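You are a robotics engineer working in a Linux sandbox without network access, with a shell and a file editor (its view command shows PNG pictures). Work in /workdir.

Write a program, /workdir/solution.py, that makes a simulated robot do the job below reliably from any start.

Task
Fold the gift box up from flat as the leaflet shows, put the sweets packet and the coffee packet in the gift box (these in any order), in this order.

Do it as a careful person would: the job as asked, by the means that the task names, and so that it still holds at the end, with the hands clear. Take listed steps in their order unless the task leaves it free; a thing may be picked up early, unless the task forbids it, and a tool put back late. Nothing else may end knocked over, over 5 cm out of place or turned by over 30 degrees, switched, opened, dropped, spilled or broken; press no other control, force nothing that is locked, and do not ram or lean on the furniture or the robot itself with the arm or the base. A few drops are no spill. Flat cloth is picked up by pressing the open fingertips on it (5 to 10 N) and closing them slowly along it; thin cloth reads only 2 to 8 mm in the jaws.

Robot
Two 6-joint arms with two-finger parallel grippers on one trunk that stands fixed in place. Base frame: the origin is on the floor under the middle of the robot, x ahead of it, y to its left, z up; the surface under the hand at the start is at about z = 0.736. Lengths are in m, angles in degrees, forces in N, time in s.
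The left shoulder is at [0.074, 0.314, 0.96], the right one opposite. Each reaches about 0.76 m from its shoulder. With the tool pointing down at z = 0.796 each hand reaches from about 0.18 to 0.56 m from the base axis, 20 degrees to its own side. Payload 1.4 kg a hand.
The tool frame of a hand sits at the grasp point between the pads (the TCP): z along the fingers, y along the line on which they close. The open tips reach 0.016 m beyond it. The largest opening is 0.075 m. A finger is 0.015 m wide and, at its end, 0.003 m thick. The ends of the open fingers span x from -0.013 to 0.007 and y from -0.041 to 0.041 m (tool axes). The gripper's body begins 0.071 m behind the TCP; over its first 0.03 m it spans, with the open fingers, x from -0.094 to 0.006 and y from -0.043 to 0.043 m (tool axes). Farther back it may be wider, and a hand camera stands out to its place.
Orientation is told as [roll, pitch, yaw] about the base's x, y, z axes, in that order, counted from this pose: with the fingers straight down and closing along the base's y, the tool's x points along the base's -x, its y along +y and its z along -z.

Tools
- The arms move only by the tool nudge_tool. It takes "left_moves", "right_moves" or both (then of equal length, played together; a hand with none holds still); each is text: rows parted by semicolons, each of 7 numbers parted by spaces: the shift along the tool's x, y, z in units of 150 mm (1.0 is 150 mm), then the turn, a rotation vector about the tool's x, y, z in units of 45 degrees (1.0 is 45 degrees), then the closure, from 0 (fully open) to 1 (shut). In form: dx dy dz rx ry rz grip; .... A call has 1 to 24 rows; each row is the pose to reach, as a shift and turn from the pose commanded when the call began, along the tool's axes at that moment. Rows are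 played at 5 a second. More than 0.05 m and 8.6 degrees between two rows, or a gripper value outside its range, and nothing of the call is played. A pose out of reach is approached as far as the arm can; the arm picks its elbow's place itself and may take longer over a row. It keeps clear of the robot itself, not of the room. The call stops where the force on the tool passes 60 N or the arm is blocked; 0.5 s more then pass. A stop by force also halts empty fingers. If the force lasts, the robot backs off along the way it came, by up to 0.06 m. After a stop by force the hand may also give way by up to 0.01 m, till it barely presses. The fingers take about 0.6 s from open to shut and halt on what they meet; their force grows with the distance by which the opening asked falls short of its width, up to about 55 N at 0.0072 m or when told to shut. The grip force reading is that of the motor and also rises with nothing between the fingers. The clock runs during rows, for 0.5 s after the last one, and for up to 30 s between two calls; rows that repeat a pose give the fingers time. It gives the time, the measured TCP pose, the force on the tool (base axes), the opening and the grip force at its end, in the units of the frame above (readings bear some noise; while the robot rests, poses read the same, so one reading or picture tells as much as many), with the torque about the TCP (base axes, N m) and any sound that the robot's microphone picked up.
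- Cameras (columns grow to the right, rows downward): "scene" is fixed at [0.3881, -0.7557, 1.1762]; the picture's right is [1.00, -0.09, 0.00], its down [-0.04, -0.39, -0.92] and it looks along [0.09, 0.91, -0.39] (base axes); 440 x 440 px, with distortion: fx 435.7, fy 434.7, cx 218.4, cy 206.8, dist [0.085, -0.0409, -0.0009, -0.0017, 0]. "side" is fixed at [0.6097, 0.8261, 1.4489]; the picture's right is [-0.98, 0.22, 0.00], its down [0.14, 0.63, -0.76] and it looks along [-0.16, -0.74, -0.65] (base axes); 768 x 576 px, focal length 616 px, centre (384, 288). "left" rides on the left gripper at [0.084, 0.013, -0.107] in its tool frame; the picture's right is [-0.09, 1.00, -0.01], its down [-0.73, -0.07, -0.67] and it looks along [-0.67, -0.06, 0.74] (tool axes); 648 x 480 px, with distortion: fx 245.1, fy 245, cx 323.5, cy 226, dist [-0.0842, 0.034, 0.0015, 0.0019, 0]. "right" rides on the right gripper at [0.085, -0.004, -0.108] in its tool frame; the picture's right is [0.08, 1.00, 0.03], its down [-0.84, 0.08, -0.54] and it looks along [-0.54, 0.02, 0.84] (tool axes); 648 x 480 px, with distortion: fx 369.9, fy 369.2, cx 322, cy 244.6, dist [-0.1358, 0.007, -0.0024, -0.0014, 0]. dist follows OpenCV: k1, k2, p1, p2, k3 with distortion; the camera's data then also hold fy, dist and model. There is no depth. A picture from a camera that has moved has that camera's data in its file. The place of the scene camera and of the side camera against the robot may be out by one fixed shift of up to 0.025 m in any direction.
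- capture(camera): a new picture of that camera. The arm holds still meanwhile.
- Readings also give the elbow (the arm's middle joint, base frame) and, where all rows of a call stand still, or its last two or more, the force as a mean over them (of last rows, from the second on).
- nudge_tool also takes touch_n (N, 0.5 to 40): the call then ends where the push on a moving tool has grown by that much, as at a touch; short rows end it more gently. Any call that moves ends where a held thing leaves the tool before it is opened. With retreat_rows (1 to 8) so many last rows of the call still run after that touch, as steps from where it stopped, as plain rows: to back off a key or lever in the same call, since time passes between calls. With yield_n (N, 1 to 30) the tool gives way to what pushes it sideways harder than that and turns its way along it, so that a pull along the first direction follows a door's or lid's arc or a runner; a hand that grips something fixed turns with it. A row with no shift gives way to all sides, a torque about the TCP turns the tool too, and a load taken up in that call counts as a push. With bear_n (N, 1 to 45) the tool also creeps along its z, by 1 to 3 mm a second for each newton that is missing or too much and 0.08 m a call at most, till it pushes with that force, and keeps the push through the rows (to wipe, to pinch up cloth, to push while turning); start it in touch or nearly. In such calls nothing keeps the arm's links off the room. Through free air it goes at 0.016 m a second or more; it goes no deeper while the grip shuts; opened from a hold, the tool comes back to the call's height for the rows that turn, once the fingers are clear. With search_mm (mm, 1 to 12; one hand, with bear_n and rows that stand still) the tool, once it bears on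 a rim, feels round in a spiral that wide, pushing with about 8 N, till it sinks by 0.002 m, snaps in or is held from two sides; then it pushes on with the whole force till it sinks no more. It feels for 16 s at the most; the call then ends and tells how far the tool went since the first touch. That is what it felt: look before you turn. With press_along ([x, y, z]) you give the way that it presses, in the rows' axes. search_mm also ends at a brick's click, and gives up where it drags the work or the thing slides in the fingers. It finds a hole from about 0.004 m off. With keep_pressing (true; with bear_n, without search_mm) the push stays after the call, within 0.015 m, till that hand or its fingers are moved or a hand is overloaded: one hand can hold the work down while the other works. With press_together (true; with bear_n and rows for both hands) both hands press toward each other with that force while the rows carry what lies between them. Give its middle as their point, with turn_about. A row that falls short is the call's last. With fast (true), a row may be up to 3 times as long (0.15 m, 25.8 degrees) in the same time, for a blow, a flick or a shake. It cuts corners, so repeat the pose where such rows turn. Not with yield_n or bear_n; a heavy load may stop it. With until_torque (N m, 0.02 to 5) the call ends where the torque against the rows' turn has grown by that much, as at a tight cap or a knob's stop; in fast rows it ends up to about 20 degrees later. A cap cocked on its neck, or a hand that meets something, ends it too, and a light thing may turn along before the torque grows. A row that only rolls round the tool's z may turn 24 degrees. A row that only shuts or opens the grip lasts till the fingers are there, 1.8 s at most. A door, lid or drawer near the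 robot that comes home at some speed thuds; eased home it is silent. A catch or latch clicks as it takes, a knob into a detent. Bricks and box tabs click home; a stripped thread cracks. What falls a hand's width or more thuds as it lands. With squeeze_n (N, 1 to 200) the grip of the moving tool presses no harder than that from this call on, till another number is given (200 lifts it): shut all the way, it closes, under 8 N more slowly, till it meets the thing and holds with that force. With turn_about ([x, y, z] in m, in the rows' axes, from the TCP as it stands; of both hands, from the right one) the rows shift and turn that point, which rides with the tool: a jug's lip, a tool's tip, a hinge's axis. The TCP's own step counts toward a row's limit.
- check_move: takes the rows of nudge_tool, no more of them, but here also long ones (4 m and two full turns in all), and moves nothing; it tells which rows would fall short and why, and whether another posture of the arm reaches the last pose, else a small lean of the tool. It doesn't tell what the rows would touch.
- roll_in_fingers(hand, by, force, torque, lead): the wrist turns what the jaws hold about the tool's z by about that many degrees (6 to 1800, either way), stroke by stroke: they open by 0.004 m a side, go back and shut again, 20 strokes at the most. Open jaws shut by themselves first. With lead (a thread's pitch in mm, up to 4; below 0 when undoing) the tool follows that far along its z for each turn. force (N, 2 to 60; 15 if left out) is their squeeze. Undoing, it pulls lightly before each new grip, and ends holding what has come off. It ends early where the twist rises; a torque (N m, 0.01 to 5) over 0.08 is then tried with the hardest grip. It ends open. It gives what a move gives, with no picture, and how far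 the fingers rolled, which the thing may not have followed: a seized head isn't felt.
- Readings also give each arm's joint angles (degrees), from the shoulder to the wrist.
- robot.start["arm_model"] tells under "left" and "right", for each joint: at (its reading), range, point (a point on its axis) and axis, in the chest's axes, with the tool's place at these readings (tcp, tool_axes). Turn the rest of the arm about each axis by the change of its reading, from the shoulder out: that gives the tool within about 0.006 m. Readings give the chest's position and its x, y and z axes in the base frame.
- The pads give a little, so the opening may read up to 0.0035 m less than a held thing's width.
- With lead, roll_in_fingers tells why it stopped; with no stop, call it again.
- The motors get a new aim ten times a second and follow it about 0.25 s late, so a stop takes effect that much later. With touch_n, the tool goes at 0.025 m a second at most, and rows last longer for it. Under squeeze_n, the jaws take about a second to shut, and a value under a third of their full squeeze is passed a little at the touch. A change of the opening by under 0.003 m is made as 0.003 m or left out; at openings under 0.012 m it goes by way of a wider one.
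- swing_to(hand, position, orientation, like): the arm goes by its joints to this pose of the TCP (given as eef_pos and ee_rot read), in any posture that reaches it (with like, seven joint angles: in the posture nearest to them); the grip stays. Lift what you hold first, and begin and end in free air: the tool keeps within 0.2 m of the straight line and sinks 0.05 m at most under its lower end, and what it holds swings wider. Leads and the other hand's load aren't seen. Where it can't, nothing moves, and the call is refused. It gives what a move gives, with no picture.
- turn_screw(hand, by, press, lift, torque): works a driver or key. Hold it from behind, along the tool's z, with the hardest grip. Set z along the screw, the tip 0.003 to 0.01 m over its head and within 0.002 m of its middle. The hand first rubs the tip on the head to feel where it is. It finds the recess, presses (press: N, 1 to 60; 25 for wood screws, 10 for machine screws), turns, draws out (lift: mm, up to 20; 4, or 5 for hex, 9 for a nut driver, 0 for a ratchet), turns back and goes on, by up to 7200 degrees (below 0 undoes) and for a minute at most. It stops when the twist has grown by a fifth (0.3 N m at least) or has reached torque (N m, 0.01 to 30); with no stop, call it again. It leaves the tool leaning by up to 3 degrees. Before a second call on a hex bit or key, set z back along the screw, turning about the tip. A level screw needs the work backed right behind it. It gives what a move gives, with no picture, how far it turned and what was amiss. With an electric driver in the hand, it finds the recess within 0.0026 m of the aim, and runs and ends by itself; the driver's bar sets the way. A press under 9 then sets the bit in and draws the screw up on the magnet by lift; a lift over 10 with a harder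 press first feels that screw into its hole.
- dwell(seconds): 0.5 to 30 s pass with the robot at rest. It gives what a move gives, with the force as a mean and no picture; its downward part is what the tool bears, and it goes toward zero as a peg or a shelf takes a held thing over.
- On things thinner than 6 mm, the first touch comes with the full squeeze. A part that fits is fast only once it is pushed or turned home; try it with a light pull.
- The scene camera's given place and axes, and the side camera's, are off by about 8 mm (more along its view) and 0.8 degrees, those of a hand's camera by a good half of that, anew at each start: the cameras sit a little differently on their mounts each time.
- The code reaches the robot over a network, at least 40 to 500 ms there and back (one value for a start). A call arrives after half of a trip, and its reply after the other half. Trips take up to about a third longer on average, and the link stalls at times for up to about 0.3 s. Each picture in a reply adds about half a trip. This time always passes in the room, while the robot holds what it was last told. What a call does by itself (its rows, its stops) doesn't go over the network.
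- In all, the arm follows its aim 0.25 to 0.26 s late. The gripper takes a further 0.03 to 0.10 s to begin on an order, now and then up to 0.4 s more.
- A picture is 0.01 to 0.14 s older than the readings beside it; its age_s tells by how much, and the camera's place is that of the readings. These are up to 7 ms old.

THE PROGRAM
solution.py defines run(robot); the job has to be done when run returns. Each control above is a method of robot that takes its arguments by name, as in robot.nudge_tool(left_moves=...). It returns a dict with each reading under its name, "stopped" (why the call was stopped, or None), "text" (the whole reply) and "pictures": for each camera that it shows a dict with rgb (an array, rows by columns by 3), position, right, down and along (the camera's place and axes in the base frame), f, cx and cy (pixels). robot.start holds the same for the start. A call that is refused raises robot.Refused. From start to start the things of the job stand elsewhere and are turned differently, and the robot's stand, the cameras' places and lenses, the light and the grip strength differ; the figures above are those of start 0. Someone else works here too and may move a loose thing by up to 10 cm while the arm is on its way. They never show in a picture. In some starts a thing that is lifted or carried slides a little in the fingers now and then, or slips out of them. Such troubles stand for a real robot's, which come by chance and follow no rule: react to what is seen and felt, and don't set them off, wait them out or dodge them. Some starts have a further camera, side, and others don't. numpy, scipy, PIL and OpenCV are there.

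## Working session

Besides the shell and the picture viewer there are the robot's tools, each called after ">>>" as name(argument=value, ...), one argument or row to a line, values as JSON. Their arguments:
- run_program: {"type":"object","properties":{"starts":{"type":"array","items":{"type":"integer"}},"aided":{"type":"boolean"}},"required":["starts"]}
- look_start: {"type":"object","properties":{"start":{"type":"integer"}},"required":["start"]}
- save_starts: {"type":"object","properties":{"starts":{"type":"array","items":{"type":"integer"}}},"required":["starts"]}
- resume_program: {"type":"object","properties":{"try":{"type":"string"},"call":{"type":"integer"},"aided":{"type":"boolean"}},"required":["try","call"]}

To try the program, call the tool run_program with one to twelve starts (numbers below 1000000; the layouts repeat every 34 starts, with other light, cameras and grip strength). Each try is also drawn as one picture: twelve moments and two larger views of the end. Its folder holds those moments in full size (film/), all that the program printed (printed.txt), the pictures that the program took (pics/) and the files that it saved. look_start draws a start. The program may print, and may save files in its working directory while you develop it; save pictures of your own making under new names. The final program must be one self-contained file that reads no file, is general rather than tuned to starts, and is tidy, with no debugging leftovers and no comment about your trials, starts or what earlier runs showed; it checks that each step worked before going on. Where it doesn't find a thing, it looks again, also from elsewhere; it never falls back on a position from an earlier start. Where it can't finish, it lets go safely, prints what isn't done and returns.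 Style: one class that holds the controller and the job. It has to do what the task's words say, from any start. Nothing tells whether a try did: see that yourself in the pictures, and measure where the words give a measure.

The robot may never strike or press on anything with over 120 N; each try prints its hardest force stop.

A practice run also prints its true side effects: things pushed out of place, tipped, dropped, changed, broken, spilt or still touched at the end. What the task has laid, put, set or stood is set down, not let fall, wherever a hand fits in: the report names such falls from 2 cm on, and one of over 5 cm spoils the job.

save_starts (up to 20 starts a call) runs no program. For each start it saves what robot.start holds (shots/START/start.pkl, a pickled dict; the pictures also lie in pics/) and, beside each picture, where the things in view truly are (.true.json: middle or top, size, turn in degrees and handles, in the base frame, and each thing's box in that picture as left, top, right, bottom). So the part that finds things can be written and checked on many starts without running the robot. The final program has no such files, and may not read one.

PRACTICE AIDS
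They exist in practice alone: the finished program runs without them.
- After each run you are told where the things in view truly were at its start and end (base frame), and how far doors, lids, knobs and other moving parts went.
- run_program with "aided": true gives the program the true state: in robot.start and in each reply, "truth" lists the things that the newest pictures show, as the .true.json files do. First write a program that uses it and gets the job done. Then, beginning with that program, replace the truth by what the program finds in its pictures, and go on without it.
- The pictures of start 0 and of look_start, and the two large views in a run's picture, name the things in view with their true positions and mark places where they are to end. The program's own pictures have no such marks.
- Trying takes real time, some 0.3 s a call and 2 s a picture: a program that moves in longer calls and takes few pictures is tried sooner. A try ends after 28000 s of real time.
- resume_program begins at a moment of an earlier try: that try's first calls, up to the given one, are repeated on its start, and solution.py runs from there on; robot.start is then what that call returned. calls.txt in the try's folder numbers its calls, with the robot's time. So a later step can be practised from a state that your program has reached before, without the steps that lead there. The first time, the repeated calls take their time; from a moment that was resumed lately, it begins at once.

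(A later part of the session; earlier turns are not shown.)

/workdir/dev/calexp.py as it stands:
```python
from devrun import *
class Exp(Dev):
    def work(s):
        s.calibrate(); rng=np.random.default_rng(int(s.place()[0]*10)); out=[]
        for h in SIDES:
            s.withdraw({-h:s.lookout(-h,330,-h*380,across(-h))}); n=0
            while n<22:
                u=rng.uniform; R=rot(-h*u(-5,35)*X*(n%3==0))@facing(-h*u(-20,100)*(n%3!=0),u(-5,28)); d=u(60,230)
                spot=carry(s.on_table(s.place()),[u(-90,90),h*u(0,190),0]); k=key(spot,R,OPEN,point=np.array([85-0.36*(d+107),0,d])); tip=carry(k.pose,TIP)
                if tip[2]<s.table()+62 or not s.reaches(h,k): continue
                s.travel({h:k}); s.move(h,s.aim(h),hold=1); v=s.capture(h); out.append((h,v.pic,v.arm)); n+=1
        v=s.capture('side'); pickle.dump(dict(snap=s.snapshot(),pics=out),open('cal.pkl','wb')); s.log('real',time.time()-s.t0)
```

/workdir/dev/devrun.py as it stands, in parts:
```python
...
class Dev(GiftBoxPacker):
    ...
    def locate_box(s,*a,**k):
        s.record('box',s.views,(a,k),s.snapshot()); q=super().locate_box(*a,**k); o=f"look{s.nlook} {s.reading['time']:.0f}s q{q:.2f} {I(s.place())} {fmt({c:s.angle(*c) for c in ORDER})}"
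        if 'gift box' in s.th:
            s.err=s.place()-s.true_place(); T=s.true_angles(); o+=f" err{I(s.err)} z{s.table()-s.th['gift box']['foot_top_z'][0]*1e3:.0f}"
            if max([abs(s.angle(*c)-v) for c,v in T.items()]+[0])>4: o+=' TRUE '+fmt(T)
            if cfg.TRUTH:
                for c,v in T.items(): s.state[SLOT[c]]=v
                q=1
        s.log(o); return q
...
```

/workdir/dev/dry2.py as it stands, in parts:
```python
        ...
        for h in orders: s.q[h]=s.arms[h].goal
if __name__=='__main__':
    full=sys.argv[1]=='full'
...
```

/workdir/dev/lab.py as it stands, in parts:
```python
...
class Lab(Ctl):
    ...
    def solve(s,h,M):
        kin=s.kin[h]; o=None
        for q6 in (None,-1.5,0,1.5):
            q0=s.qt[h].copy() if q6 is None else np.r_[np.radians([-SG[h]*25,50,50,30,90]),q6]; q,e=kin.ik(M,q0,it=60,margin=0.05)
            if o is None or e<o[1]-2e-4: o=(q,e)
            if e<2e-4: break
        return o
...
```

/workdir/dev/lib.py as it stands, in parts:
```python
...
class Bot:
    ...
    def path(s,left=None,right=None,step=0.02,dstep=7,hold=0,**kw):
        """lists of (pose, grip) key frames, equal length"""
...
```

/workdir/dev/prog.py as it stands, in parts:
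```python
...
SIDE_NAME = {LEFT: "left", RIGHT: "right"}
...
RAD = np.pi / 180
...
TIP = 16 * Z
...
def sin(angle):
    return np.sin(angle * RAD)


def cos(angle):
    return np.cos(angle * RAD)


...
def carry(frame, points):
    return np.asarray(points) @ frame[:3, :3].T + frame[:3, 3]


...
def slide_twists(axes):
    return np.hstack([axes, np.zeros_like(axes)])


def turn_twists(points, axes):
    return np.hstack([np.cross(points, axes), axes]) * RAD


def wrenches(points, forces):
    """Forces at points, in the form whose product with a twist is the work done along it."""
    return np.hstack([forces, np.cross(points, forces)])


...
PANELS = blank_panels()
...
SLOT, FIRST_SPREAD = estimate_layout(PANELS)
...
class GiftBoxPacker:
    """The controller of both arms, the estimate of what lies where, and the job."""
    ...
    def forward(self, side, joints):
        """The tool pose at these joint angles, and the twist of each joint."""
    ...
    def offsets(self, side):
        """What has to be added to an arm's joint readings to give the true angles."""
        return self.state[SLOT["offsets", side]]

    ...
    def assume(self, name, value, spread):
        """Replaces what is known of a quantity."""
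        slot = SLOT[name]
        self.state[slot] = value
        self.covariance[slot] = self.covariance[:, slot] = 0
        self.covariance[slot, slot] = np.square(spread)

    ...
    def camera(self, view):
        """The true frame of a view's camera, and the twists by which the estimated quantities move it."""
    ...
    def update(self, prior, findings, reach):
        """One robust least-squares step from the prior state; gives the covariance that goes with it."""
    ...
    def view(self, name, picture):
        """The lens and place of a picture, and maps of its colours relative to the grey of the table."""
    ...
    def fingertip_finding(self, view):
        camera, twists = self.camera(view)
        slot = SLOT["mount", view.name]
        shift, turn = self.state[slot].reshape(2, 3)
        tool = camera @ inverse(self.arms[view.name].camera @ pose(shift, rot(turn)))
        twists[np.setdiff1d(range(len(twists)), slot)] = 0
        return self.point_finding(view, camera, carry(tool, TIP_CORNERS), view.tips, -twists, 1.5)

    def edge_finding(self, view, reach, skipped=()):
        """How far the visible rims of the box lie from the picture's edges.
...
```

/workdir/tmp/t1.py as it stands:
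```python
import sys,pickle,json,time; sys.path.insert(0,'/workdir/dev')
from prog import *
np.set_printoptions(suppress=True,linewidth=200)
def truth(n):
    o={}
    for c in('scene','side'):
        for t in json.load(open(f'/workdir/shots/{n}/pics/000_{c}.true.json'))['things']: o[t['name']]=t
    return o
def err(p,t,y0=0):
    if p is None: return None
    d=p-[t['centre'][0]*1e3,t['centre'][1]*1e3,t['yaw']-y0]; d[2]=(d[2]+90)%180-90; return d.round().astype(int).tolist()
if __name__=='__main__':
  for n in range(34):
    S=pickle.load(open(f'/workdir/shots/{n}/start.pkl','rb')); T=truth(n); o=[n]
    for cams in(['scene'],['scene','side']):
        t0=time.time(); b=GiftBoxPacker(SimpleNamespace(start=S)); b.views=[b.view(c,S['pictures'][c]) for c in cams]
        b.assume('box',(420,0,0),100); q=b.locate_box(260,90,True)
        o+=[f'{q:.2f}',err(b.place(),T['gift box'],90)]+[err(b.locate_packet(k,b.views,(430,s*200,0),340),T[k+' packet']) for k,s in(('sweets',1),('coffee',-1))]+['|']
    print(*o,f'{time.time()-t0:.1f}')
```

>>> run_program(
  starts=[26,29,14,33],
  aided=true,
)

```text
start 26: the program crashed; ended at 12 s after 17 calls; force stops 0; side effects: none; picture: runs/042_start26/film.png
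truly, at the start (base frame, m): gift box middle [0.365, -0.008, 0.737], turned -106.0 degrees; sweets packet middle [0.428, 0.265, 0.749], turned 166.0 degrees; gift box inside top [0.369, -0.009, 0.738], turned -106.0 degrees; coffee packet middle [0.432, -0.356, 0.751], turned -33.0 degrees; gift box left wall top middle [0.412, 0.155, 0.737], turned to 0.0 degrees (shut 90.0, open 0.0); gift box left front ear middle [0.312, 0.147, 0.737], turned to 0.0 degrees (shut 90.0, open 0.0); gift box left inner wall middle [0.421, 0.186, 0.737], turned to 0.0 degrees (shut 90.0, open 0.0); gift box left outer wall middle [0.403, 0.124, 0.737], turned to 0.0 degrees (shut 90.0, open 0.0); gift box left back ear middle [0.493, 0.095, 0.737], turned to 0.0 degrees (shut 90.0, open 0.0); gift box front wall middle [0.273, 0.018, 0.737], turned to 0.0 degrees (shut 90.0, open 0.0); gift box back wall middle [0.457, -0.035, 0.737], turned to 0.0 degrees (shut 90.0, open 0.0); gift box right front ear middle [0.237, -0.111, 0.737], turned to 0.0 degrees (shut 90.0, open 0.0); gift box right outer wall middle [0.327, -0.14, 0.737], turned to 0.0 degrees (shut 90.0, open 0.0); gift box right inner wall middle [0.309, -0.202, 0.737], turned to 0.0 degrees (shut 90.0, open 0.0); leaflet middle [0.686, 0.009, 0.868], turned -67.0 degrees; gift box right back ear middle [0.418, -0.164, 0.737], turned to 0.0 degrees (shut 90.0, open 0.0)
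truly, at the end (base frame, m): gift box middle [0.365, -0.008, 0.737], turned -106.0 degrees; sweets packet middle [0.428, 0.265, 0.749], turned 166.0 degrees; gift box inside top [0.369, -0.009, 0.738], turned -106.0 degrees; coffee packet middle [0.432, -0.356, 0.751], turned -33.0 degrees; gift box left inner wall middle [0.421, 0.186, 0.737], turned to 0.0 degrees (shut 90.0, open 0.0); gift box left wall top middle [0.412, 0.155, 0.737], turned to 0.0 degrees (shut 90.0, open 0.0); gift box right inner wall middle [0.309, -0.202, 0.737], turned to 0.0 degrees (shut 90.0, open 0.0); gift box right wall top middle [0.318, -0.171, 0.737], turned to 0.0 degrees (shut 90.0, open 0.0); gift box left front ear middle [0.312, 0.147, 0.737], turned to 0.0 degrees (shut 90.0, open 0.0); gift box right back ear middle [0.418, -0.164, 0.737], turned to 0.0 degrees (shut 90.0, open 0.0); gift box left outer wall middle [0.403, 0.124, 0.737], turned to 0.0 degrees (shut 90.0, open 0.0); gift box right outer wall middle [0.327, -0.14, 0.737], turned to 0.0 degrees (shut 90.0, open 0.0); gift box left back ear middle [0.493, 0.095, 0.737], turned to 0.0 degrees (shut 90.0, open 0.0); gift box right front ear middle [0.237, -0.111, 0.737], turned to 0.0 degrees (shut 90.0, open 0.0); gift box front wall middle [0.273, 0.018, 0.737], turned to 0.0 degrees (shut 90.0, open 0.0); gift box back wall middle [0.457, -0.035, 0.737], turned to 0.0 degrees (shut 90.0, open 0.0)
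truly, parts that move: gift box left wall top turns from 90 (shut) to 0 (open) degrees: 0 at the start, 0 to 0 on the way, 0 at the end; gift box left front ear turns from 90 (shut) to 0 (open) degrees: 0 at the start, 0 to 0 on the way, 0 at the end; gift box left inner wall turns from 90 (shut) to 0 (open) degrees: 0 at the start, 0 to 0 on the way, 0 at the end; gift box left outer wall turns from 90 (shut) to 0 (open) degrees: 0 at the start, 0 to 0 on the way, 0 at the end; gift box left back ear turns from 90 (shut) to 0 (open) degrees: 0 at the start, 0 to 0 on the way, 0 at the end; gift box front wall turns from 90 (shut) to 0 (open) degrees: 0 at the start, 0 to 0 on the way, 0 at the end; gift box back wall turns from 90 (shut) to 0 (open) degrees: 0 at the start, 0 to 0 on the way, 0 at the end; gift box right front ear turns from 90 (shut) to 0 (open) degrees: 0 at the start, 0 to 0 on the way, 0 at the end
Traceback (most recent call last):
  File "solution.py", line 4, in run
    Exp(robot).work()
    ~~~~~~~~~~~~~~~^^
  File "/workdir/dev/calexp.py", line 6, in work
    s.withdraw({-h:s.lookout(-h,330,-h*380,across(-h))}); n=0
                   ~~~~~~~~~^^^^^^^^^^^^^^^^^^^^^^^^^^
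  File "/workdir/dev/prog.py", line 767, in lookout
    return key(spot, self.leaning(side, turn, [spot], IN_VIEW), OPEN, point=IN_VIEW)
                     ~~~~~~~~~~~~^^^^^^^^^^^^^^^^^^^^^^^^^^^^^
  File "/workdir/dev/prog.py", line 316, in leaning
    raise RuntimeError(f"the {SIDE_NAME[side]} hand does not reach that far")
RuntimeError: the right hand does not reach that far

start 29: the program crashed; ended at 15 s after 17 calls; force stops 0; side effects: none; picture: runs/042_start29/film.png
truly, at the start (base frame, m): gift box middle [0.439, -0.029, 0.739], turned -73.0 degrees; sweets packet middle [0.351, 0.266, 0.753], turned 11.0 degrees; gift box inside top [0.443, -0.028, 0.74], turned -73.0 degrees; coffee packet middle [0.348, -0.41, 0.755], turned -43.0 degrees; gift box right front ear middle [0.389, -0.186, 0.739], turned to 0.0 degrees (shut 90.0, open 0.0); gift box right outer wall middle [0.48, -0.16, 0.739], turned to 0.0 degrees (shut 90.0, open 0.0); gift box right wall top middle [0.49, -0.191, 0.739], turned to 0.0 degrees (shut 90.0, open 0.0); gift box front wall middle [0.348, -0.058, 0.739], turned to 0.0 degrees (shut 90.0, open 0.0); gift box right inner wall middle [0.499, -0.222, 0.739], turned to 0.0 degrees (shut 90.0, open 0.0); gift box right back ear middle [0.569, -0.129, 0.739], turned to 0.0 degrees (shut 90.0, open 0.0); leaflet middle [0.679, -0.265, 0.87], turned -109.0 degrees; gift box left front ear middle [0.309, 0.071, 0.739], turned to 0.0 degrees (shut 90.0, open 0.0); gift box back wall middle [0.53, -0.001, 0.739], turned to 0.0 degrees (shut 90.0, open 0.0); gift box left inner wall middle [0.379, 0.163, 0.739], turned to 0.0 degrees (shut 90.0, open 0.0); gift box left outer wall middle [0.398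, 0.102, 0.739], turned to 0.0 degrees (shut 90.0, open 0.0); gift box left wall top middle [0.388, 0.133, 0.739], turned to 0.0 degrees (shut 90.0, open 0.0)
truly, at the end (base frame, m): gift box middle [0.439, -0.029, 0.739], turned -73.0 degrees; sweets packet middle [0.351, 0.266, 0.753], turned 11.0 degrees; gift box inside top [0.443, -0.028, 0.74], turned -73.0 degrees; coffee packet middle [0.348, -0.41, 0.755], turned -43.0 degrees; gift box left inner wall middle [0.379, 0.163, 0.739], turned to 0.0 degrees (shut 90.0, open 0.0); gift box left wall top middle [0.388, 0.133, 0.739], turned to 0.0 degrees (shut 90.0, open 0.0); gift box right inner wall middle [0.499, -0.222, 0.739], turned to 0.0 degrees (shut 90.0, open 0.0); gift box right wall top middle [0.49, -0.191, 0.739], turned to 0.0 degrees (shut 90.0, open 0.0); gift box left back ear middle [0.489, 0.128, 0.739], turned to 0.0 degrees (shut 90.0, open 0.0); gift box right front ear middle [0.389, -0.186, 0.739], turned to 0.0 degrees (shut 90.0, open 0.0); gift box left outer wall middle [0.398, 0.102, 0.739], turned to 0.0 degrees (shut 90.0, open 0.0); gift box right outer wall middle [0.48, -0.16, 0.739], turned to 0.0 degrees (shut 90.0, open 0.0); gift box left front ear middle [0.309, 0.071, 0.739], turned to 0.0 degrees (shut 90.0, open 0.0); gift box right back ear middle [0.569, -0.129, 0.739], turned to 0.0 degrees (shut 90.0, open 0.0); leaflet middle [0.679, -0.265, 0.87], turned -109.0 degrees; gift box front wall middle [0.348, -0.058, 0.739], turned to 0.0 degrees (shut 90.0, open 0.0)
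truly, parts that move: gift box right front ear turns from 90 (shut) to 0 (open) degrees: 0 at the start, 0 to 0 on the way, 0 at the end; gift box right outer wall turns from 90 (shut) to 0 (open) degrees: 0 at the start, 0 to 0 on the way, 0 at the end; gift box right wall top turns from 90 (shut) to 0 (open) degrees: 0 at the start, 0 to 0 on the way, 0 at the end; gift box front wall turns from 90 (shut) to 0 (open) degrees: 0 at the start, 0 to 0 on the way, 0 at the end; gift box right inner wall turns from 90 (shut) to 0 (open) degrees: 0 at the start, 0 to 0 on the way, 0 at the end; gift box right back ear turns from 90 (shut) to 0 (open) degrees: 0 at the start, 0 to 0 on the way, 0 at the end; gift box left front ear turns from 90 (shut) to 0 (open) degrees: 0 at the start, 0 to 0 on the way, 0 at the end; gift box back wall turns from 90 (shut) to 0 (open) degrees: 0 at the start, 0 to 0 on the way, 0 at the end
Traceback (most recent call last):
  File "solution.py", line 4, in run
    Exp(robot).work()
    ~~~~~~~~~~~~~~~^^
  File "/workdir/dev/calexp.py", line 6, in work
    s.withdraw({-h:s.lookout(-h,330,-h*380,across(-h))}); n=0
                   ~~~~~~~~~^^^^^^^^^^^^^^^^^^^^^^^^^^
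  File "/workdir/dev/prog.py", line 767, in lookout
    return key(spot, self.leaning(side, turn, [spot], IN_VIEW), OPEN, point=IN_VIEW)
                     ~~~~~~~~~~~~^^^^^^^^^^^^^^^^^^^^^^^^^^^^^
  File "/workdir/dev/prog.py", line 316, in leaning
    raise RuntimeError(f"the {SIDE_NAME[side]} hand does not reach that far")
RuntimeError: the right hand does not reach that far

start 14: the program crashed; ended at 19 s after 17 calls; force stops 0; side effects: none; picture: runs/042_start14/film.png
truly, at the start (base frame, m): gift box middle [0.437, 0.045, 0.75], turned -106.0 degrees; sweets packet middle [0.256, 0.36, 0.763], turned -143.0 degrees; gift box inside top [0.441, 0.044, 0.752], turned -106.0 degrees; coffee packet middle [0.495, -0.343, 0.766], turned -29.0 degrees; gift box left front ear middle [0.383, 0.201, 0.75], turned to 0.0 degrees (shut 90.0, open 0.0); gift box right front ear middle [0.31, -0.059, 0.75], turned to 0.0 degrees (shut 90.0, open 0.0); gift box right inner wall middle [0.383, -0.149, 0.75], turned to 0.0 degrees (shut 90.0, open 0.0); gift box right wall top middle [0.391, -0.118, 0.75], turned to 0.0 degrees (shut 90.0, open 0.0); gift box right outer wall middle [0.4, -0.087, 0.75], turned to 0.0 degrees (shut 90.0, open 0.0); gift box front wall middle [0.345, 0.071, 0.75], turned to 0.0 degrees (shut 90.0, open 0.0); gift box left outer wall middle [0.474, 0.178, 0.75], turned to 0.0 degrees (shut 90.0, open 0.0); gift box left wall top middle [0.483, 0.209, 0.75], turned to 0.0 degrees (shut 90.0, open 0.0); gift box left inner wall middle [0.492, 0.24, 0.75], turned to 0.0 degrees (shut 90.0, open 0.0); gift box right back ear middle [0.492, -0.11, 0.75], turned to 0.0 degrees (shut 90.0, open 0.0); gift box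 left back ear middle [0.564, 0.15, 0.75], turned to 0.0 degrees (shut 90.0, open 0.0); gift box back wall middle [0.529, 0.02, 0.75], turned to 0.0 degrees (shut 90.0, open 0.0)
truly, at the end (base frame, m): gift box middle [0.437, 0.045, 0.75], turned -106.0 degrees; sweets packet middle [0.256, 0.36, 0.763], turned -143.0 degrees; gift box inside top [0.441, 0.044, 0.752], turned -106.0 degrees; coffee packet middle [0.495, -0.343, 0.766], turned -29.0 degrees; gift box left inner wall middle [0.492, 0.24, 0.75], turned to 0.0 degrees (shut 90.0, open 0.0); gift box left wall top middle [0.483, 0.209, 0.75], turned to 0.0 degrees (shut 90.0, open 0.0); gift box right inner wall middle [0.383, -0.149, 0.75], turned to 0.0 degrees (shut 90.0, open 0.0); gift box right wall top middle [0.391, -0.118, 0.75], turned to 0.0 degrees (shut 90.0, open 0.0); gift box left front ear middle [0.383, 0.201, 0.75], turned to 0.0 degrees (shut 90.0, open 0.0); gift box right back ear middle [0.492, -0.11, 0.75], turned to 0.0 degrees (shut 90.0, open 0.0); gift box left outer wall middle [0.474, 0.178, 0.75], turned to 0.0 degrees (shut 90.0, open 0.0); gift box right outer wall middle [0.4, -0.087, 0.75], turned to 0.0 degrees (shut 90.0, open 0.0); gift box left back ear middle [0.564, 0.15, 0.75], turned to 0.0 degrees (shut 90.0, open 0.0); gift box right front ear middle [0.31, -0.059, 0.75], turned to 0.0 degrees (shut 90.0, open 0.0); gift box front wall middle [0.345, 0.071, 0.75], turned to 0.0 degrees (shut 90.0, open 0.0); gift box back wall middle [0.529, 0.02, 0.75], turned to 0.0 degrees (shut 90.0, open 0.0)
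truly, parts that move: gift box left front ear turns from 90 (shut) to 0 (open) degrees: 0 at the start, 0 to 0 on the way, 0 at the end; gift box right front ear turns from 90 (shut) to 0 (open) degrees: 0 at the start, 0 to 0 on the way, 0 at the end; gift box right inner wall turns from 90 (shut) to 0 (open) degrees: 0 at the start, 0 to 0 on the way, 0 at the end; gift box right wall top turns from 90 (shut) to 0 (open) degrees: 0 at the start, 0 to 0 on the way, 0 at the end; gift box right outer wall turns from 90 (shut) to 0 (open) degrees: 0 at the start, 0 to 0 on the way, 0 at the end; gift box front wall turns from 90 (shut) to 0 (open) degrees: 0 at the start, 0 to 0 on the way, 0 at the end; gift box left outer wall turns from 90 (shut) to 0 (open) degrees: 0 at the start, 0 to 0 on the way, 0 at the end; gift box left wall top turns from 90 (shut) to 0 (open) degrees: 0 at the start, 0 to 0 on the way, 0 at the end
Traceback (most recent call last):
  File "solution.py", line 4, in run
    Exp(robot).work()
    ~~~~~~~~~~~~~~~^^
  File "/workdir/dev/calexp.py", line 6, in work
    s.withdraw({-h:s.lookout(-h,330,-h*380,across(-h))}); n=0
                   ~~~~~~~~~^^^^^^^^^^^^^^^^^^^^^^^^^^
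  File "/workdir/dev/prog.py", line 767, in lookout
    return key(spot, self.leaning(side, turn, [spot], IN_VIEW), OPEN, point=IN_VIEW)
                     ~~~~~~~~~~~~^^^^^^^^^^^^^^^^^^^^^^^^^^^^^
  File "/workdir/dev/prog.py", line 316, in leaning
    raise RuntimeError(f"the {SIDE_NAME[side]} hand does not reach that far")
RuntimeError: the right hand does not reach that far

start 33: the program crashed; ended at 15 s after 17 calls; force stops 0; side effects: none; picture: runs/042_start33/film.png
truly, at the start (base frame, m): gift box middle [0.329, 0.083, 0.743], turned 98.0 degrees; sweets packet middle [0.345, 0.382, 0.757], turned -107.0 degrees; gift box inside top [0.325, 0.083, 0.745], turned 98.0 degrees; coffee packet middle [0.55, -0.303, 0.758], turned 66.0 degrees; gift box right outer wall middle [0.31, 0.219, 0.743], turned to 0.0 degrees (shut 90.0, open 0.0); gift box right wall top middle [0.305, 0.251, 0.743], turned to 0.0 degrees (shut 90.0, open 0.0); gift box right front ear middle [0.404, 0.23, 0.743], turned to 0.0 degrees (shut 90.0, open 0.0); gift box right inner wall middle [0.301, 0.283, 0.743], turned to 0.0 degrees (shut 90.0, open 0.0); gift box right back ear middle [0.217, 0.203, 0.743], turned to 0.0 degrees (shut 90.0, open 0.0); gift box front wall middle [0.424, 0.097, 0.743], turned to 0.0 degrees (shut 90.0, open 0.0); gift box back wall middle [0.235, 0.07, 0.743], turned to 0.0 degrees (shut 90.0, open 0.0); gift box left outer wall middle [0.349, -0.053, 0.743], turned to 0.0 degrees (shut 90.0, open 0.0); gift box left front ear middle [0.442, -0.037, 0.743], turned to 0.0 degrees (shut 90.0, open 0.0); gift box left back ear middle [0.255, -0.063, 0.743], turned to 0.0 degrees (shut 90.0, open 0.0); gift box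 left wall top middle [0.353, -0.085, 0.743], turned to 0.0 degrees (shut 90.0, open 0.0); gift box left inner wall middle [0.358, -0.116, 0.743], turned to 0.0 degrees (shut 90.0, open 0.0)
truly, at the end (base frame, m): gift box middle [0.329, 0.083, 0.743], turned 98.0 degrees; sweets packet middle [0.345, 0.382, 0.757], turned -107.0 degrees; gift box inside top [0.325, 0.083, 0.745], turned 98.0 degrees; coffee packet middle [0.55, -0.303, 0.758], turned 66.0 degrees; gift box right inner wall middle [0.301, 0.283, 0.743], turned to 0.0 degrees (shut 90.0, open 0.0); gift box right wall top middle [0.305, 0.251, 0.743], turned to 0.0 degrees (shut 90.0, open 0.0); gift box left inner wall middle [0.358, -0.116, 0.743], turned to 0.0 degrees (shut 90.0, open 0.0); gift box left wall top middle [0.353, -0.085, 0.743], turned to 0.0 degrees (shut 90.0, open 0.0); gift box right outer wall middle [0.31, 0.219, 0.743], turned to 0.0 degrees (shut 90.0, open 0.0); gift box left outer wall middle [0.349, -0.053, 0.743], turned to 0.0 degrees (shut 90.0, open 0.0); gift box right front ear middle [0.404, 0.23, 0.743], turned to 0.0 degrees (shut 90.0, open 0.0); gift box left back ear middle [0.255, -0.063, 0.743], turned to 0.0 degrees (shut 90.0, open 0.0); gift box left front ear middle [0.442, -0.037, 0.743], turned to 0.0 degrees (shut 90.0, open 0.0); gift box right back ear middle [0.217, 0.203, 0.743], turned to 0.0 degrees (shut 90.0, open 0.0); gift box front wall middle [0.424, 0.097, 0.743], turned to 0.0 degrees (shut 90.0, open 0.0); gift box back wall middle [0.235, 0.07, 0.743], turned to 0.0 degrees (shut 90.0, open 0.0)
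truly, parts that move: gift box right outer wall turns from 90 (shut) to 0 (open) degrees: 0 at the start, 0 to 0 on the way, 0 at the end; gift box right wall top turns from 90 (shut) to 0 (open) degrees: 0 at the start, 0 to 0 on the way, 0 at the end; gift box right front ear turns from 90 (shut) to 0 (open) degrees: 0 at the start, 0 to 0 on the way, 0 at the end; gift box right inner wall turns from 90 (shut) to 0 (open) degrees: 0 at the start, 0 to 0 on the way, 0 at the end; gift box right back ear turns from 90 (shut) to 0 (open) degrees: 0 at the start, 0 to 0 on the way, 0 at the end; gift box front wall turns from 90 (shut) to 0 (open) degrees: 0 at the start, 0 to 0 on the way, 0 at the end; gift box back wall turns from 90 (shut) to 0 (open) degrees: 0 at the start, 0 to 0 on the way, 0 at the end; gift box left outer wall turns from 90 (shut) to 0 (open) degrees: 0 at the start, 0 to 0 on the way, 0 at the end
Traceback (most recent call last):
  File "solution.py", line 4, in run
    Exp(robot).work()
    ~~~~~~~~~~~~~~~^^
  File "/workdir/dev/calexp.py", line 6, in work
    s.withdraw({-h:s.lookout(-h,330,-h*380,across(-h))}); n=0
                   ~~~~~~~~~^^^^^^^^^^^^^^^^^^^^^^^^^^
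  File "/workdir/dev/prog.py", line 767, in lookout
    return key(spot, self.leaning(side, turn, [spot], IN_VIEW), OPEN, point=IN_VIEW)
                     ~~~~~~~~~~~~^^^^^^^^^^^^^^^^^^^^^^^^^^^^^
  File "/workdir/dev/prog.py", line 316, in leaning
    raise RuntimeError(f"the {SIDE_NAME[side]} hand does not reach that far")
RuntimeError: the right hand does not reach that far
```

```bash
cd /workdir && cat runs/04[2-5]*/log.txt | cut -c1-150
```

```text
cams ['scene', 'side']
look1 5s q0.95 [437,48,-16] W[0,0] err[0,3,0] z-8
look2 11s q0.95 [435,47,-16] W[0,0] err[-2,2,0] z-6
look3 16s q0.95 [433,46,-16] W[0,0] err[-4,1,0] z-5
cams ['scene', 'side']
look1 5s q0.93 [367,-7,-16] W[0,0] err[2,1,0] z-1
look2 9s q0.93 [368,-6,-16] W[0,0] err[3,2,0] z-0
look3 12s q0.93 [367,-6,-16] W[0,0] err[2,2,0] z-0
cams ['scene', 'side']
look1 5s q0.94 [442,-30,17] W[0,0] err[3,-1,0] z-0
look2 10s q0.94 [441,-32,17] W[0,0] err[2,-3,-1] z-0
look3 14s q0.90 [440,-33,17] W[0,0] err[1,-4,-1] z-0
cams ['scene', 'side']
look1 5s q0.86 [332,85,8] W[0,0] err[3,2,0] z-3
look2 10s q0.84 [333,82,7] W[0,0] err[4,-1,-1] z-1
look3 14s q0.90 [335,80,7] W[0,0] err[6,-3,-1] z-1
```

```bash
cd /workdir && sed -i 's/s.lookout(-h,330,-h\*380,across(-h))/s.lookout(-h,360,-h*400,facing(0,10))/' dev/calexp.py && cat > tmp/t3.py <<'EOF'
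import sys,os; sys.path.insert(0,'/workdir/dev'); os.chdir('/workdir/tmp/dry')
from dry2 import *
import calexp
class D(Dry):
    work=calexp.Exp.work
    def capture(s,n): return SimpleNamespace(pic=0,arm=0)
    def snapshot(s): return 0
    def log(s,*a): print(s.msg,s.rows)
    t0=0
for n in(26,29,14,33): D(n,240).work()
EOF
python3 tmp/t3.py
```

```text
{} 699
{} 644
{} 682
{} 641
```

>>> run_program(
  starts=[26,14,33],
  aided=true,
)

```text
start 26: the program ran to its end; ended at 177 s after 152 calls; force stops 0; side effects: none; picture: runs/043_start26/film.png
truly, at the start (base frame, m): gift box middle [0.365, -0.008, 0.737], turned -106.0 degrees; sweets packet middle [0.428, 0.265, 0.749], turned 166.0 degrees; gift box inside top [0.369, -0.009, 0.738], turned -106.0 degrees; coffee packet middle [0.432, -0.356, 0.751], turned -33.0 degrees; gift box left wall top middle [0.412, 0.155, 0.737], turned to 0.0 degrees (shut 90.0, open 0.0); gift box left front ear middle [0.312, 0.147, 0.737], turned to 0.0 degrees (shut 90.0, open 0.0); gift box left inner wall middle [0.421, 0.186, 0.737], turned to 0.0 degrees (shut 90.0, open 0.0); gift box left outer wall middle [0.403, 0.124, 0.737], turned to 0.0 degrees (shut 90.0, open 0.0); gift box left back ear middle [0.493, 0.095, 0.737], turned to 0.0 degrees (shut 90.0, open 0.0); gift box front wall middle [0.273, 0.018, 0.737], turned to 0.0 degrees (shut 90.0, open 0.0); gift box back wall middle [0.457, -0.035, 0.737], turned to 0.0 degrees (shut 90.0, open 0.0); gift box right front ear middle [0.237, -0.111, 0.737], turned to 0.0 degrees (shut 90.0, open 0.0); gift box right outer wall middle [0.327, -0.14, 0.737], turned to 0.0 degrees (shut 90.0, open 0.0); gift box right inner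 wall middle [0.309, -0.202, 0.737], turned to 0.0 degrees (shut 90.0, open 0.0); leaflet middle [0.686, 0.009, 0.868], turned -67.0 degrees; gift box right back ear middle [0.418, -0.164, 0.737], turned to 0.0 degrees (shut 90.0, open 0.0)
truly, at the end (base frame, m): gift box middle [0.365, -0.008, 0.737], turned -106.0 degrees; sweets packet middle [0.428, 0.265, 0.749], turned 166.0 degrees; gift box inside top [0.369, -0.009, 0.738], turned -106.0 degrees; coffee packet middle [0.432, -0.356, 0.751], turned -33.0 degrees; gift box right inner wall middle [0.309, -0.202, 0.737], turned to 0.0 degrees (shut 90.0, open 0.0); gift box right wall top middle [0.318, -0.171, 0.737], turned to 0.0 degrees (shut 90.0, open 0.0); gift box right outer wall middle [0.327, -0.14, 0.737], turned to 0.0 degrees (shut 90.0, open 0.0); gift box right back ear middle [0.418, -0.164, 0.737], turned to 0.0 degrees (shut 90.0, open 0.0); gift box right front ear middle [0.237, -0.111, 0.737], turned to 0.0 degrees (shut 90.0, open 0.0); gift box back wall middle [0.457, -0.035, 0.737], turned to 0.0 degrees (shut 90.0, open 0.0); gift box left inner wall middle [0.421, 0.186, 0.737], turned to 0.0 degrees (shut 90.0, open 0.0); gift box front wall middle [0.273, 0.018, 0.737], turned to 0.0 degrees (shut 90.0, open 0.0); gift box left front ear middle [0.312, 0.147, 0.737], turned to 0.0 degrees (shut 90.0, open 0.0); gift box left wall top middle [0.412, 0.155, 0.737], turned to 0.0 degrees (shut 90.0, open 0.0); gift box left outer wall middle [0.403, 0.124, 0.737], turned to 0.0 degrees (shut 90.0, open 0.0); gift box left back ear middle [0.493, 0.095, 0.737], turned to 0.0 degrees (shut 90.0, open 0.0)
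truly, parts that move: gift box left wall top turns from 90 (shut) to 0 (open) degrees: 0 at the start, 0 to 0 on the way, 0 at the end; gift box left front ear turns from 90 (shut) to 0 (open) degrees: 0 at the start, 0 to 0 on the way, 0 at the end; gift box left inner wall turns from 90 (shut) to 0 (open) degrees: 0 at the start, 0 to 0 on the way, 0 at the end; gift box left outer wall turns from 90 (shut) to 0 (open) degrees: 0 at the start, 0 to 0 on the way, 0 at the end; gift box left back ear turns from 90 (shut) to 0 (open) degrees: 0 at the start, 0 to 0 on the way, 0 at the end; gift box front wall turns from 90 (shut) to 0 (open) degrees: 0 at the start, 0 to 0 on the way, 0 at the end; gift box back wall turns from 90 (shut) to 0 (open) degrees: 0 at the start, 0 to 0 on the way, 0 at the end; gift box right front ear turns from 90 (shut) to 0 (open) degrees: 0 at the start, 0 to 0 on the way, 0 at the end

start 14: the program ran to its end; ended at 245 s after 153 calls; force stops 0; side effects: none; picture: runs/043_start14/film.png
truly, at the start (base frame, m): gift box middle [0.437, 0.045, 0.75], turned -106.0 degrees; sweets packet middle [0.256, 0.36, 0.763], turned -143.0 degrees; gift box inside top [0.441, 0.044, 0.752], turned -106.0 degrees; coffee packet middle [0.495, -0.343, 0.766], turned -29.0 degrees; gift box left front ear middle [0.383, 0.201, 0.75], turned to 0.0 degrees (shut 90.0, open 0.0); gift box right front ear middle [0.31, -0.059, 0.75], turned to 0.0 degrees (shut 90.0, open 0.0); gift box right inner wall middle [0.383, -0.149, 0.75], turned to 0.0 degrees (shut 90.0, open 0.0); gift box right wall top middle [0.391, -0.118, 0.75], turned to 0.0 degrees (shut 90.0, open 0.0); gift box right outer wall middle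 [0.4, -0.087, 0.75], turned to 0.0 degrees (shut 90.0, open 0.0); gift box front wall middle [0.345, 0.071, 0.75], turned to 0.0 degrees (shut 90.0, open 0.0); gift box left outer wall middle [0.474, 0.178, 0.75], turned to 0.0 degrees (shut 90.0, open 0.0); gift box left wall top middle [0.483, 0.209, 0.75], turned to 0.0 degrees (shut 90.0, open 0.0); gift box left inner wall middle [0.492, 0.24, 0.75], turned to 0.0 degrees (shut 90.0, open 0.0); gift box right back ear middle [0.492, -0.11, 0.75], turned to 0.0 degrees (shut 90.0, open 0.0); gift box left back ear middle [0.564, 0.15, 0.75], turned to 0.0 degrees (shut 90.0, open 0.0); gift box back wall middle [0.529, 0.02, 0.75], turned to 0.0 degrees (shut 90.0, open 0.0)
truly, at the end (base frame, m): gift box middle [0.437, 0.045, 0.75], turned -106.0 degrees; sweets packet middle [0.256, 0.36, 0.763], turned -143.0 degrees; gift box inside top [0.441, 0.044, 0.752], turned -106.0 degrees; coffee packet middle [0.495, -0.343, 0.766], turned -29.0 degrees; gift box right front ear middle [0.31, -0.059, 0.75], turned to 0.0 degrees (shut 90.0, open 0.0); gift box right outer wall middle [0.4, -0.087, 0.75], turned to 0.0 degrees (shut 90.0, open 0.0); gift box right wall top middle [0.391, -0.118, 0.75], turned to 0.0 degrees (shut 90.0, open 0.0); gift box right inner wall middle [0.383, -0.149, 0.75], turned to 0.0 degrees (shut 90.0, open 0.0); gift box front wall middle [0.345, 0.071, 0.75], turned to 0.0 degrees (shut 90.0, open 0.0); gift box right back ear middle [0.492, -0.11, 0.75], turned to 0.0 degrees (shut 90.0, open 0.0); gift box back wall middle [0.529, 0.02, 0.75], turned to 0.0 degrees (shut 90.0, open 0.0); gift box left front ear middle [0.383, 0.201, 0.75], turned to 0.0 degrees (shut 90.0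, open 0.0); gift box left inner wall middle [0.492, 0.24, 0.75], turned to 0.0 degrees (shut 90.0, open 0.0); gift box left outer wall middle [0.474, 0.178, 0.75], turned to 0.0 degrees (shut 90.0, open 0.0); gift box left wall top middle [0.483, 0.209, 0.75], turned to 0.0 degrees (shut 90.0, open 0.0); gift box left back ear middle [0.564, 0.15, 0.75], turned to 0.0 degrees (shut 90.0, open 0.0)
truly, parts that move: gift box left front ear turns from 90 (shut) to 0 (open) degrees: 0 at the start, 0 to 0 on the way, 0 at the end; gift box right front ear turns from 90 (shut) to 0 (open) degrees: 0 at the start, 0 to 0 on the way, 0 at the end; gift box right inner wall turns from 90 (shut) to 0 (open) degrees: 0 at the start, 0 to 0 on the way, 0 at the end; gift box right wall top turns from 90 (shut) to 0 (open) degrees: 0 at the start, 0 to 0 on the way, 0 at the end; gift box right outer wall turns from 90 (shut) to 0 (open) degrees: 0 at the start, 0 to 0 on the way, 0 at the end; gift box front wall turns from 90 (shut) to 0 (open) degrees: 0 at the start, 0 to 0 on the way, 0 at the end; gift box left outer wall turns from 90 (shut) to 0 (open) degrees: 0 at the start, 0 to 0 on the way, 0 at the end; gift box left wall top turns from 90 (shut) to 0 (open) degrees: 0 at the start, 0 to 0 on the way, 0 at the end

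start 33: the program ran to its end; ended at 205 s after 152 calls; force stops 0; side effects: none; picture: runs/043_start33/film.png
truly, at the start (base frame, m): gift box middle [0.329, 0.083, 0.743], turned 98.0 degrees; sweets packet middle [0.345, 0.382, 0.757], turned -107.0 degrees; gift box inside top [0.325, 0.083, 0.745], turned 98.0 degrees; coffee packet middle [0.55, -0.303, 0.758], turned 66.0 degrees; gift box right outer wall middle [0.31, 0.219, 0.743], turned to 0.0 degrees (shut 90.0, open 0.0); gift box right wall top middle [0.305, 0.251, 0.743], turned to 0.0 degrees (shut 90.0, open 0.0); gift box right front ear middle [0.404, 0.23, 0.743], turned to 0.0 degrees (shut 90.0, open 0.0); gift box right inner wall middle [0.301, 0.283, 0.743], turned to 0.0 degrees (shut 90.0, open 0.0); gift box right back ear middle [0.217, 0.203, 0.743], turned to 0.0 degrees (shut 90.0, open 0.0); gift box front wall middle [0.424, 0.097, 0.743], turned to 0.0 degrees (shut 90.0, open 0.0); gift box back wall middle [0.235, 0.07, 0.743], turned to 0.0 degrees (shut 90.0, open 0.0); gift box left outer wall middle [0.349, -0.053, 0.743], turned to 0.0 degrees (shut 90.0, open 0.0); gift box left front ear middle [0.442, -0.037, 0.743], turned to 0.0 degrees (shut 90.0, open 0.0); gift box left back ear middle [0.255, -0.063, 0.743], turned to 0.0 degrees (shut 90.0, open 0.0); gift box left wall top middle [0.353, -0.085, 0.743], turned to 0.0 degrees (shut 90.0, open 0.0); gift box left inner wall middle [0.358, -0.116, 0.743], turned to 0.0 degrees (shut 90.0, open 0.0)
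truly, at the end (base frame, m): gift box middle [0.329, 0.083, 0.743], turned 98.0 degrees; sweets packet middle [0.345, 0.382, 0.757], turned -107.0 degrees; gift box inside top [0.325, 0.083, 0.745], turned 98.0 degrees; coffee packet middle [0.55, -0.303, 0.758], turned 66.0 degrees; gift box left inner wall middle [0.358, -0.116, 0.743], turned to 0.0 degrees (shut 90.0, open 0.0); gift box left wall top middle [0.353, -0.085, 0.743], turned to 0.0 degrees (shut 90.0, open 0.0); gift box left outer wall middle [0.349, -0.053, 0.743], turned to 0.0 degrees (shut 90.0, open 0.0); gift box left back ear middle [0.255, -0.063, 0.743], turned to 0.0 degrees (shut 90.0, open 0.0); gift box right inner wall middle [0.301, 0.283, 0.743], turned to 0.0 degrees (shut 90.0, open 0.0); gift box left front ear middle [0.442, -0.037, 0.743], turned to 0.0 degrees (shut 90.0, open 0.0); gift box right wall top middle [0.305, 0.251, 0.743], turned to 0.0 degrees (shut 90.0, open 0.0); gift box right outer wall middle [0.31, 0.219, 0.743], turned to 0.0 degrees (shut 90.0, open 0.0); gift box back wall middle [0.235, 0.07, 0.743], turned to 0.0 degrees (shut 90.0, open 0.0); gift box right front ear middle [0.404, 0.23, 0.743], turned to 0.0 degrees (shut 90.0, open 0.0); gift box right back ear middle [0.217, 0.203, 0.743], turned to 0.0 degrees (shut 90.0, open 0.0); gift box front wall middle [0.424, 0.097, 0.743], turned to 0.0 degrees (shut 90.0, open 0.0)
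truly, parts that move: gift box right outer wall turns from 90 (shut) to 0 (open) degrees: 0 at the start, 0 to 0 on the way, 0 at the end; gift box right wall top turns from 90 (shut) to 0 (open) degrees: 0 at the start, 0 to 0 on the way, 0 at the end; gift box right front ear turns from 90 (shut) to 0 (open) degrees: 0 at the start, 0 to 0 on the way, 0 at the end; gift box right inner wall turns from 90 (shut) to 0 (open) degrees: 0 at the start, 0 to 0 on the way, 0 at the end; gift box right back ear turns from 90 (shut) to 0 (open) degrees: 0 at the start, 0 to 0 on the way, 0 at the end; gift box front wall turns from 90 (shut) to 0 (open) degrees: 0 at the start, 0 to 0 on the way, 0 at the end; gift box back wall turns from 90 (shut) to 0 (open) degrees: 0 at the start, 0 to 0 on the way, 0 at the end; gift box left outer wall turns from 90 (shut) to 0 (open) degrees: 0 at the start, 0 to 0 on the way, 0 at the end
```

```bash
cd /workdir && cat > tmp/cal2.py <<'EOF'
import sys,pickle,glob; sys.path.insert(0,'/workdir/dev')
from prog import *
np.set_printoptions(suppress=True,linewidth=200,precision=2)
def load(snap):
    b=GiftBoxPacker.__new__(GiftBoxPacker); b.__dict__.update(snap); return b
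def mkview(b,name,pic,arm):
    if arm is not None: b.arms[name]=arm; b.read_joints=lambda h:b.arms[h].goal
    return b.view(name,{**pic,'rgb':cv2.imdecode(pic['rgb'],1)})
if __name__=='__main__':
  OUT={}
  for d in sorted(glob.glob('/workdir/runs/043*')):
    D=pickle.load(open(d+'/cal.pkl','rb')); b=load(D['snap']); th=b.th
    P=np.array([t['pivot'] for t in th.values() if 'pivot' in t]+[t['centre'] for t in th.values() if 'pivot' in t])*1e3; c=P.mean(0); w,v=np.linalg.eigh(np.cov((P-c)[:,:2].T)); yaw=np.degrees(np.arctan(v[1,0]/v[0,0]))
    g=th['gift box']; z=(g['foot_top_z'][0]+g['foot_top_z'][1]+g['centre'][2])/3*1e3-1.5
    b.assume('box',(c[0],c[1],yaw),.001); b.assume('table',z,.001)
    for k in list(PANELS)[1:]: b.assume(k,0,.001)
    for h in SIDES: b.assume(('mount',h),b.state[SLOT['mount',h]],.001); b.assume(('offsets',h),b.offsets(h),.001)
    for h,pic,arm in D['pics']:
        v=mkview(b,h,pic,arm); b.assume(('play',h),0,3); prior=b.state.copy()
        for r in(16,12,8,6,4,3,3): f=b.edge_finding(v,r); C=b.update(prior,[f],r)
        cam,tw=b.camera(v); s=SLOT['play',h]; tf=b.fingertip_finding(v) if v.tips is not None else None; tool,jt=b.forward(h,v.joints)
        OUT.setdefault((d[-7:],h),[]).append(dict(q=v.joints,e=b.state[s]+b.offsets(h),C=C[np.ix_(s,s)],M=np.linalg.solve(tw[s].T,tw[SLOT['mount',h]].T),m0=b.state[SLOT['mount',h]].copy(),tf=tf,trail=arm.trail,held=arm.motors-v.joints,n=(f.found,f.missed),tool=tool,jt=jt,rms=np.median(np.abs(f.errors))))
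  pickle.dump(OUT,open('/workdir/tmp/cal2.pkl','wb'))
  for k,V in OUT.items(): print(k,np.median([v['n'] for v in V],0),np.median([v['rms'] for v in V]).round(2),'tips',sum(v['tf'] is not None for v in V),np.median([v['tf'].errors for v in V if v['tf']],0),np.std([v['tf'].errors for v in V if v['tf']],0),'\n   mean',np.median([v['e'] for v in V],0),'sd',np.std([v['e'] for v in V],0),'meas',np.median([np.sqrt(np.diag(v['C'])) for v in V],0))
EOF
python3 tmp/cal2.py
cat > tmp/cal3.py <<'EOF'
from cal2 import *
OUT=pickle.load(open('/workdir/tmp/cal2.pkl','rb'))
def grav(v):
    jt=v['jt']; w=jt[:,3:]/RAD; p0=np.cross(w,jt[:,:3]/RAD)  # points on axes
    return -jt@wrenches(carry(v['tool'],[-40,0,-130]),Z)/RAD/1e3
F={'off':lambda v:np.zeros((6,0)),'back':lambda v:np.diag(np.sign(v['held']))*.3,'grav':lambda v:np.diag(grav(v))*[2,2,2,6,6,6],'gsign':lambda v:np.diag(np.tanh(grav(v)/.008))*.4,'scale':lambda v:np.diag((v['q']-[0,50,60,30,90,0])*.015),'sin':lambda v:np.c_[np.diag(sin(v['q'])),np.diag(cos(v['q']))]*.7,'base':lambda v:np.linalg.solve(v['jt'].T,np.r_[slide_twists(np.eye(3))*3,turn_twists(np.array([60,0,960]),np.eye(3))*.5].T)}
for names in(['off'],['back'],['grav'],['gsign'],['scale'],['sin'],['base'],['back','scale'],['back','grav'],['back','grav','gsign','sin']):
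    R=[];Xs=[]
    for (d,h),V in OUT.items():
        V=[v for v in V if v['n'][0]>35]; s=SLOT['mount',h]; A=[np.hstack([np.eye(6)*2,v['M']*FIRST_SPREAD[s]]+[F[n](v) for n in names]) for v in V]; y=[v['e']+v['M']@v['m0'] for v in V]; n=A[0].shape[1]
        def fit(skip):
            H=np.eye(n); g=np.zeros(n)
            for i,(v,a,e) in enumerate(zip(V,A,y)):
                if i!=skip: W=np.linalg.inv(v['C']/4+np.diag([.08,.08,.08,.15,.15,.15])**2); H+=a.T@W@a; g+=a.T@W@e
            T=[v['tf'] for v in V if v['tf']]; a=np.zeros((4,n)); a[:,6:12]=T[0].slopes[:,s]*FIRST_SPREAD[s]; e=np.median([t.errors for t in T],0)+T[0].slopes[:,s]@V[0]['m0']; H+=a.T@a; g+=a.T@e
            return np.linalg.solve(H,g)
        x=fit(-1); Xs.append(x)
        for i,v in enumerate(V):
            r=y[i]-A[i]@fit(i); t=r@v['jt']; R.append(np.r_[r,t[:3]+np.cross(t[3:],carry(v['tool'],TIP))])
    print(names,np.percentile(np.abs(R),68,axis=0))
    if names in(['off'],['back','scale']): print(np.array(Xs)[:,:12]*np.r_[[2]*6,FIRST_SPREAD[s]] if len(names)==1 else np.array(Xs)[:,12:]*np.r_[[.3]*6,[1.5]*6])
EOF
cd tmp && python3 cal3.py
```

```text
('start14', 1) [125.    8.2] 0.0 tips 22 [ 1.58 -0.15 -0.24  0.07] [0.05 0.21 0.09 0.25] 
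   mean [-0.18  0.4  -0.7   1.8   0.98 -0.52] sd [0.25 0.24 0.35 0.25 0.17 0.27] meas [0.32 0.52 0.91 0.87 0.37 0.47]
('start14', -1) [158.    8.4] 0.0 tips 22 [ 0.17  0.4  -0.52 -0.28] [0.2  0.26 0.07 0.  ] 
   mean [-0.45  0.51 -0.36  1.37  0.31 -2.89] sd [0.23 0.19 0.31 0.25 0.2  0.21] meas [0.34 0.55 0.94 0.86 0.38 0.39]
('start26', 1) [143.5    7.15] 0.0 tips 22 [ 0.91 -0.26 -0.54  0.22] [0.13 0.12 2.88 1.04] 
   mean [ 1.27 -0.31  0.04  0.07  3.43 -0.33] sd [0.27 0.2  0.22 0.24 0.23 0.24] meas [0.43 0.56 1.09 0.98 0.42 0.56]
('start26', -1) [144.     6.75] 0.0 tips 21 [-0.21  0.15  0.13  0.07] [0.08 0.25 0.17 0.23] 
   mean [-0.37 -0.85  0.62 -0.38 -0.8   2.25] sd [0.19 0.35 0.29 0.52 0.25 0.21] meas [0.44 0.65 0.86 0.73 0.44 0.47]
('start33', 1) [147.     7.45] 0.0 tips 20 [-0.15 -0.1  -0.14  0.01] [0.06 0.11 0.12 0.11] 
   mean [ 1.13 -2.35  1.77 -2.66  0.36 -0.64] sd [0.85 0.84 0.64 0.84 0.45 0.94] meas [0.45 0.66 0.87 0.68 0.4  0.56]
('start33', -1) [142.5   7.8] 0.0 tips 22 [ 0.41 -0.51 -0.34  0.11] [0.09 0.23 1.69 0.26] 
   mean [-0.44  1.22 -1.38  2.09  1.15 -1.82] sd [0.37 0.41 0.51 0.45 0.27 0.41] meas [0.33 0.61 1.1  0.88 0.35 0.43]
['off'] [0.3  0.25 0.42 0.34 0.25 0.28 1.44 1.98 1.28]
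[[-0.13  0.48 -1.34  2.37  1.03 -0.46 -4.01 -3.24 -5.86  0.05 -0.18 -0.06]
 [-0.49  0.67 -0.82  2.08  0.2  -2.86  1.4   1.58 -1.91 -0.42  0.21  0.04]
 [ 1.25  0.21 -0.15 -0.31  3.61 -0.3  -1.81 -0.03 -8.96  0.17 -0.28 -0.06]
 [-0.42  0.34  0.56 -1.26 -1.07  2.01  1.53  3.42 -3.27 -0.49 -0.34  0.02]
 [ 0.89 -0.65  1.96 -4.16  0.33 -0.69  4.    1.95 -7.74 -0.38  0.05  0.31]
 [-0.72  1.23 -1.61  2.66  0.68 -1.96 -2.77  3.45  1.94  0.01 -0.33 -0.41]]
['back'] [0.24 0.27 0.39 0.29 0.22 0.27 1.16 1.46 1.21]
['grav'] [0.33 0.25 0.4  0.3  0.26 0.31 1.13 1.82 0.97]
['gsign'] [0.3  0.26 0.42 0.33 0.25 0.28 1.21 1.86 1.33]
['scale'] [0.27 0.24 0.39 0.38 0.25 0.32 1.31 1.65 1.07]
['sin'] [0.26 0.26 0.39 0.36 0.25 0.32 1.25 1.73 1.06]
['base'] [0.23 0.23 0.36 0.36 0.2  0.2  1.   1.2  0.79]
['back', 'scale'] [0.18 0.25 0.38 0.34 0.22 0.3  1.01 1.13 1.03]
[[-0.17 -0.07 -0.01 -0.06 -0.07 -0.07 -0.6  -0.53  0.29 -0.31  0.76 -0.14]
 [-0.18 -0.09  0.05 -0.02 -0.1  -0.05 -0.97 -0.55 -0.19 -0.54  0.28 -0.21]
 [-0.14 -0.03 -0.01 -0.07 -0.17 -0.1  -0.43  0.81  0.97  0.3   0.34 -0.14]
 [-0.19 -0.11 -0.04 -0.08 -0.13 -0.07  0.73  1.66  0.23 -0.85  0.42  0.06]
 [-0.09 -0.05 -0.07 -0.2  -0.12  0.02  1.5   3.52  0.25 -0.76  0.19  0.24]
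 [-0.15 -0.13 -0.01 -0.08 -0.08 -0.14 -0.76 -0.25 -0.11 -0.95 -0.14 -0.02]]
['back', 'grav'] [0.25 0.25 0.38 0.3  0.21 0.28 1.04 1.53 1.01]
['back', 'grav', 'gsign', 'sin'] [0.19 0.24 0.35 0.31 0.24 0.29 0.86 1.13 0.92]
```

```bash
cd /workdir/tmp && cat > t4.py <<'EOF'
from t1 import *
O=[];ims=[]
for n in range(34):
    S=pickle.load(open(f'/workdir/shots/{n}/start.pkl','rb')); b=GiftBoxPacker(SimpleNamespace(start=S))
    for h in SIDES:
        v=b.view(h,S['pictures'][SIDE_NAME[h]])
        if v.tips is None: continue
        b.assume(('mount',h),0,[30]*3+[.01]*3); p=b.state.copy()
        for i in range(4): b.update(p,[b.fingertip_finding(v)],50)
        O.append(np.r_[h,v.focal[0],b.state[SLOT['mount',h]][:3]])
O=np.array(O); print(len(O))
for s in(O[:,0]>0,O[:,0]<0,O[:,1]<300,O[:,1]>=300): print(s.sum(),np.median(O[s],0).round(1),(np.diff(np.percentile(O[s],[16,84],axis=0),axis=0)/2).round(1))
EOF
python3 t4.py
```

```text
58
25 [  1.  259.9   1.1  -0.6   0.1] [[ 0.  22.1  3.8  3.6  5.7]]
33 [ -1.  265.3   0.7   0.9   1. ] [[ 0.  20.9  3.2  2.1  6.5]]
52 [ -1.  260.5   0.9  -0.2   0.6] [[ 1.  17.5  3.6  3.   5.7]]
6 [ -1.  318.7   0.5   0.7   1.7] [[ 0.2 30.9  1.6  1.6  5.1]]
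```

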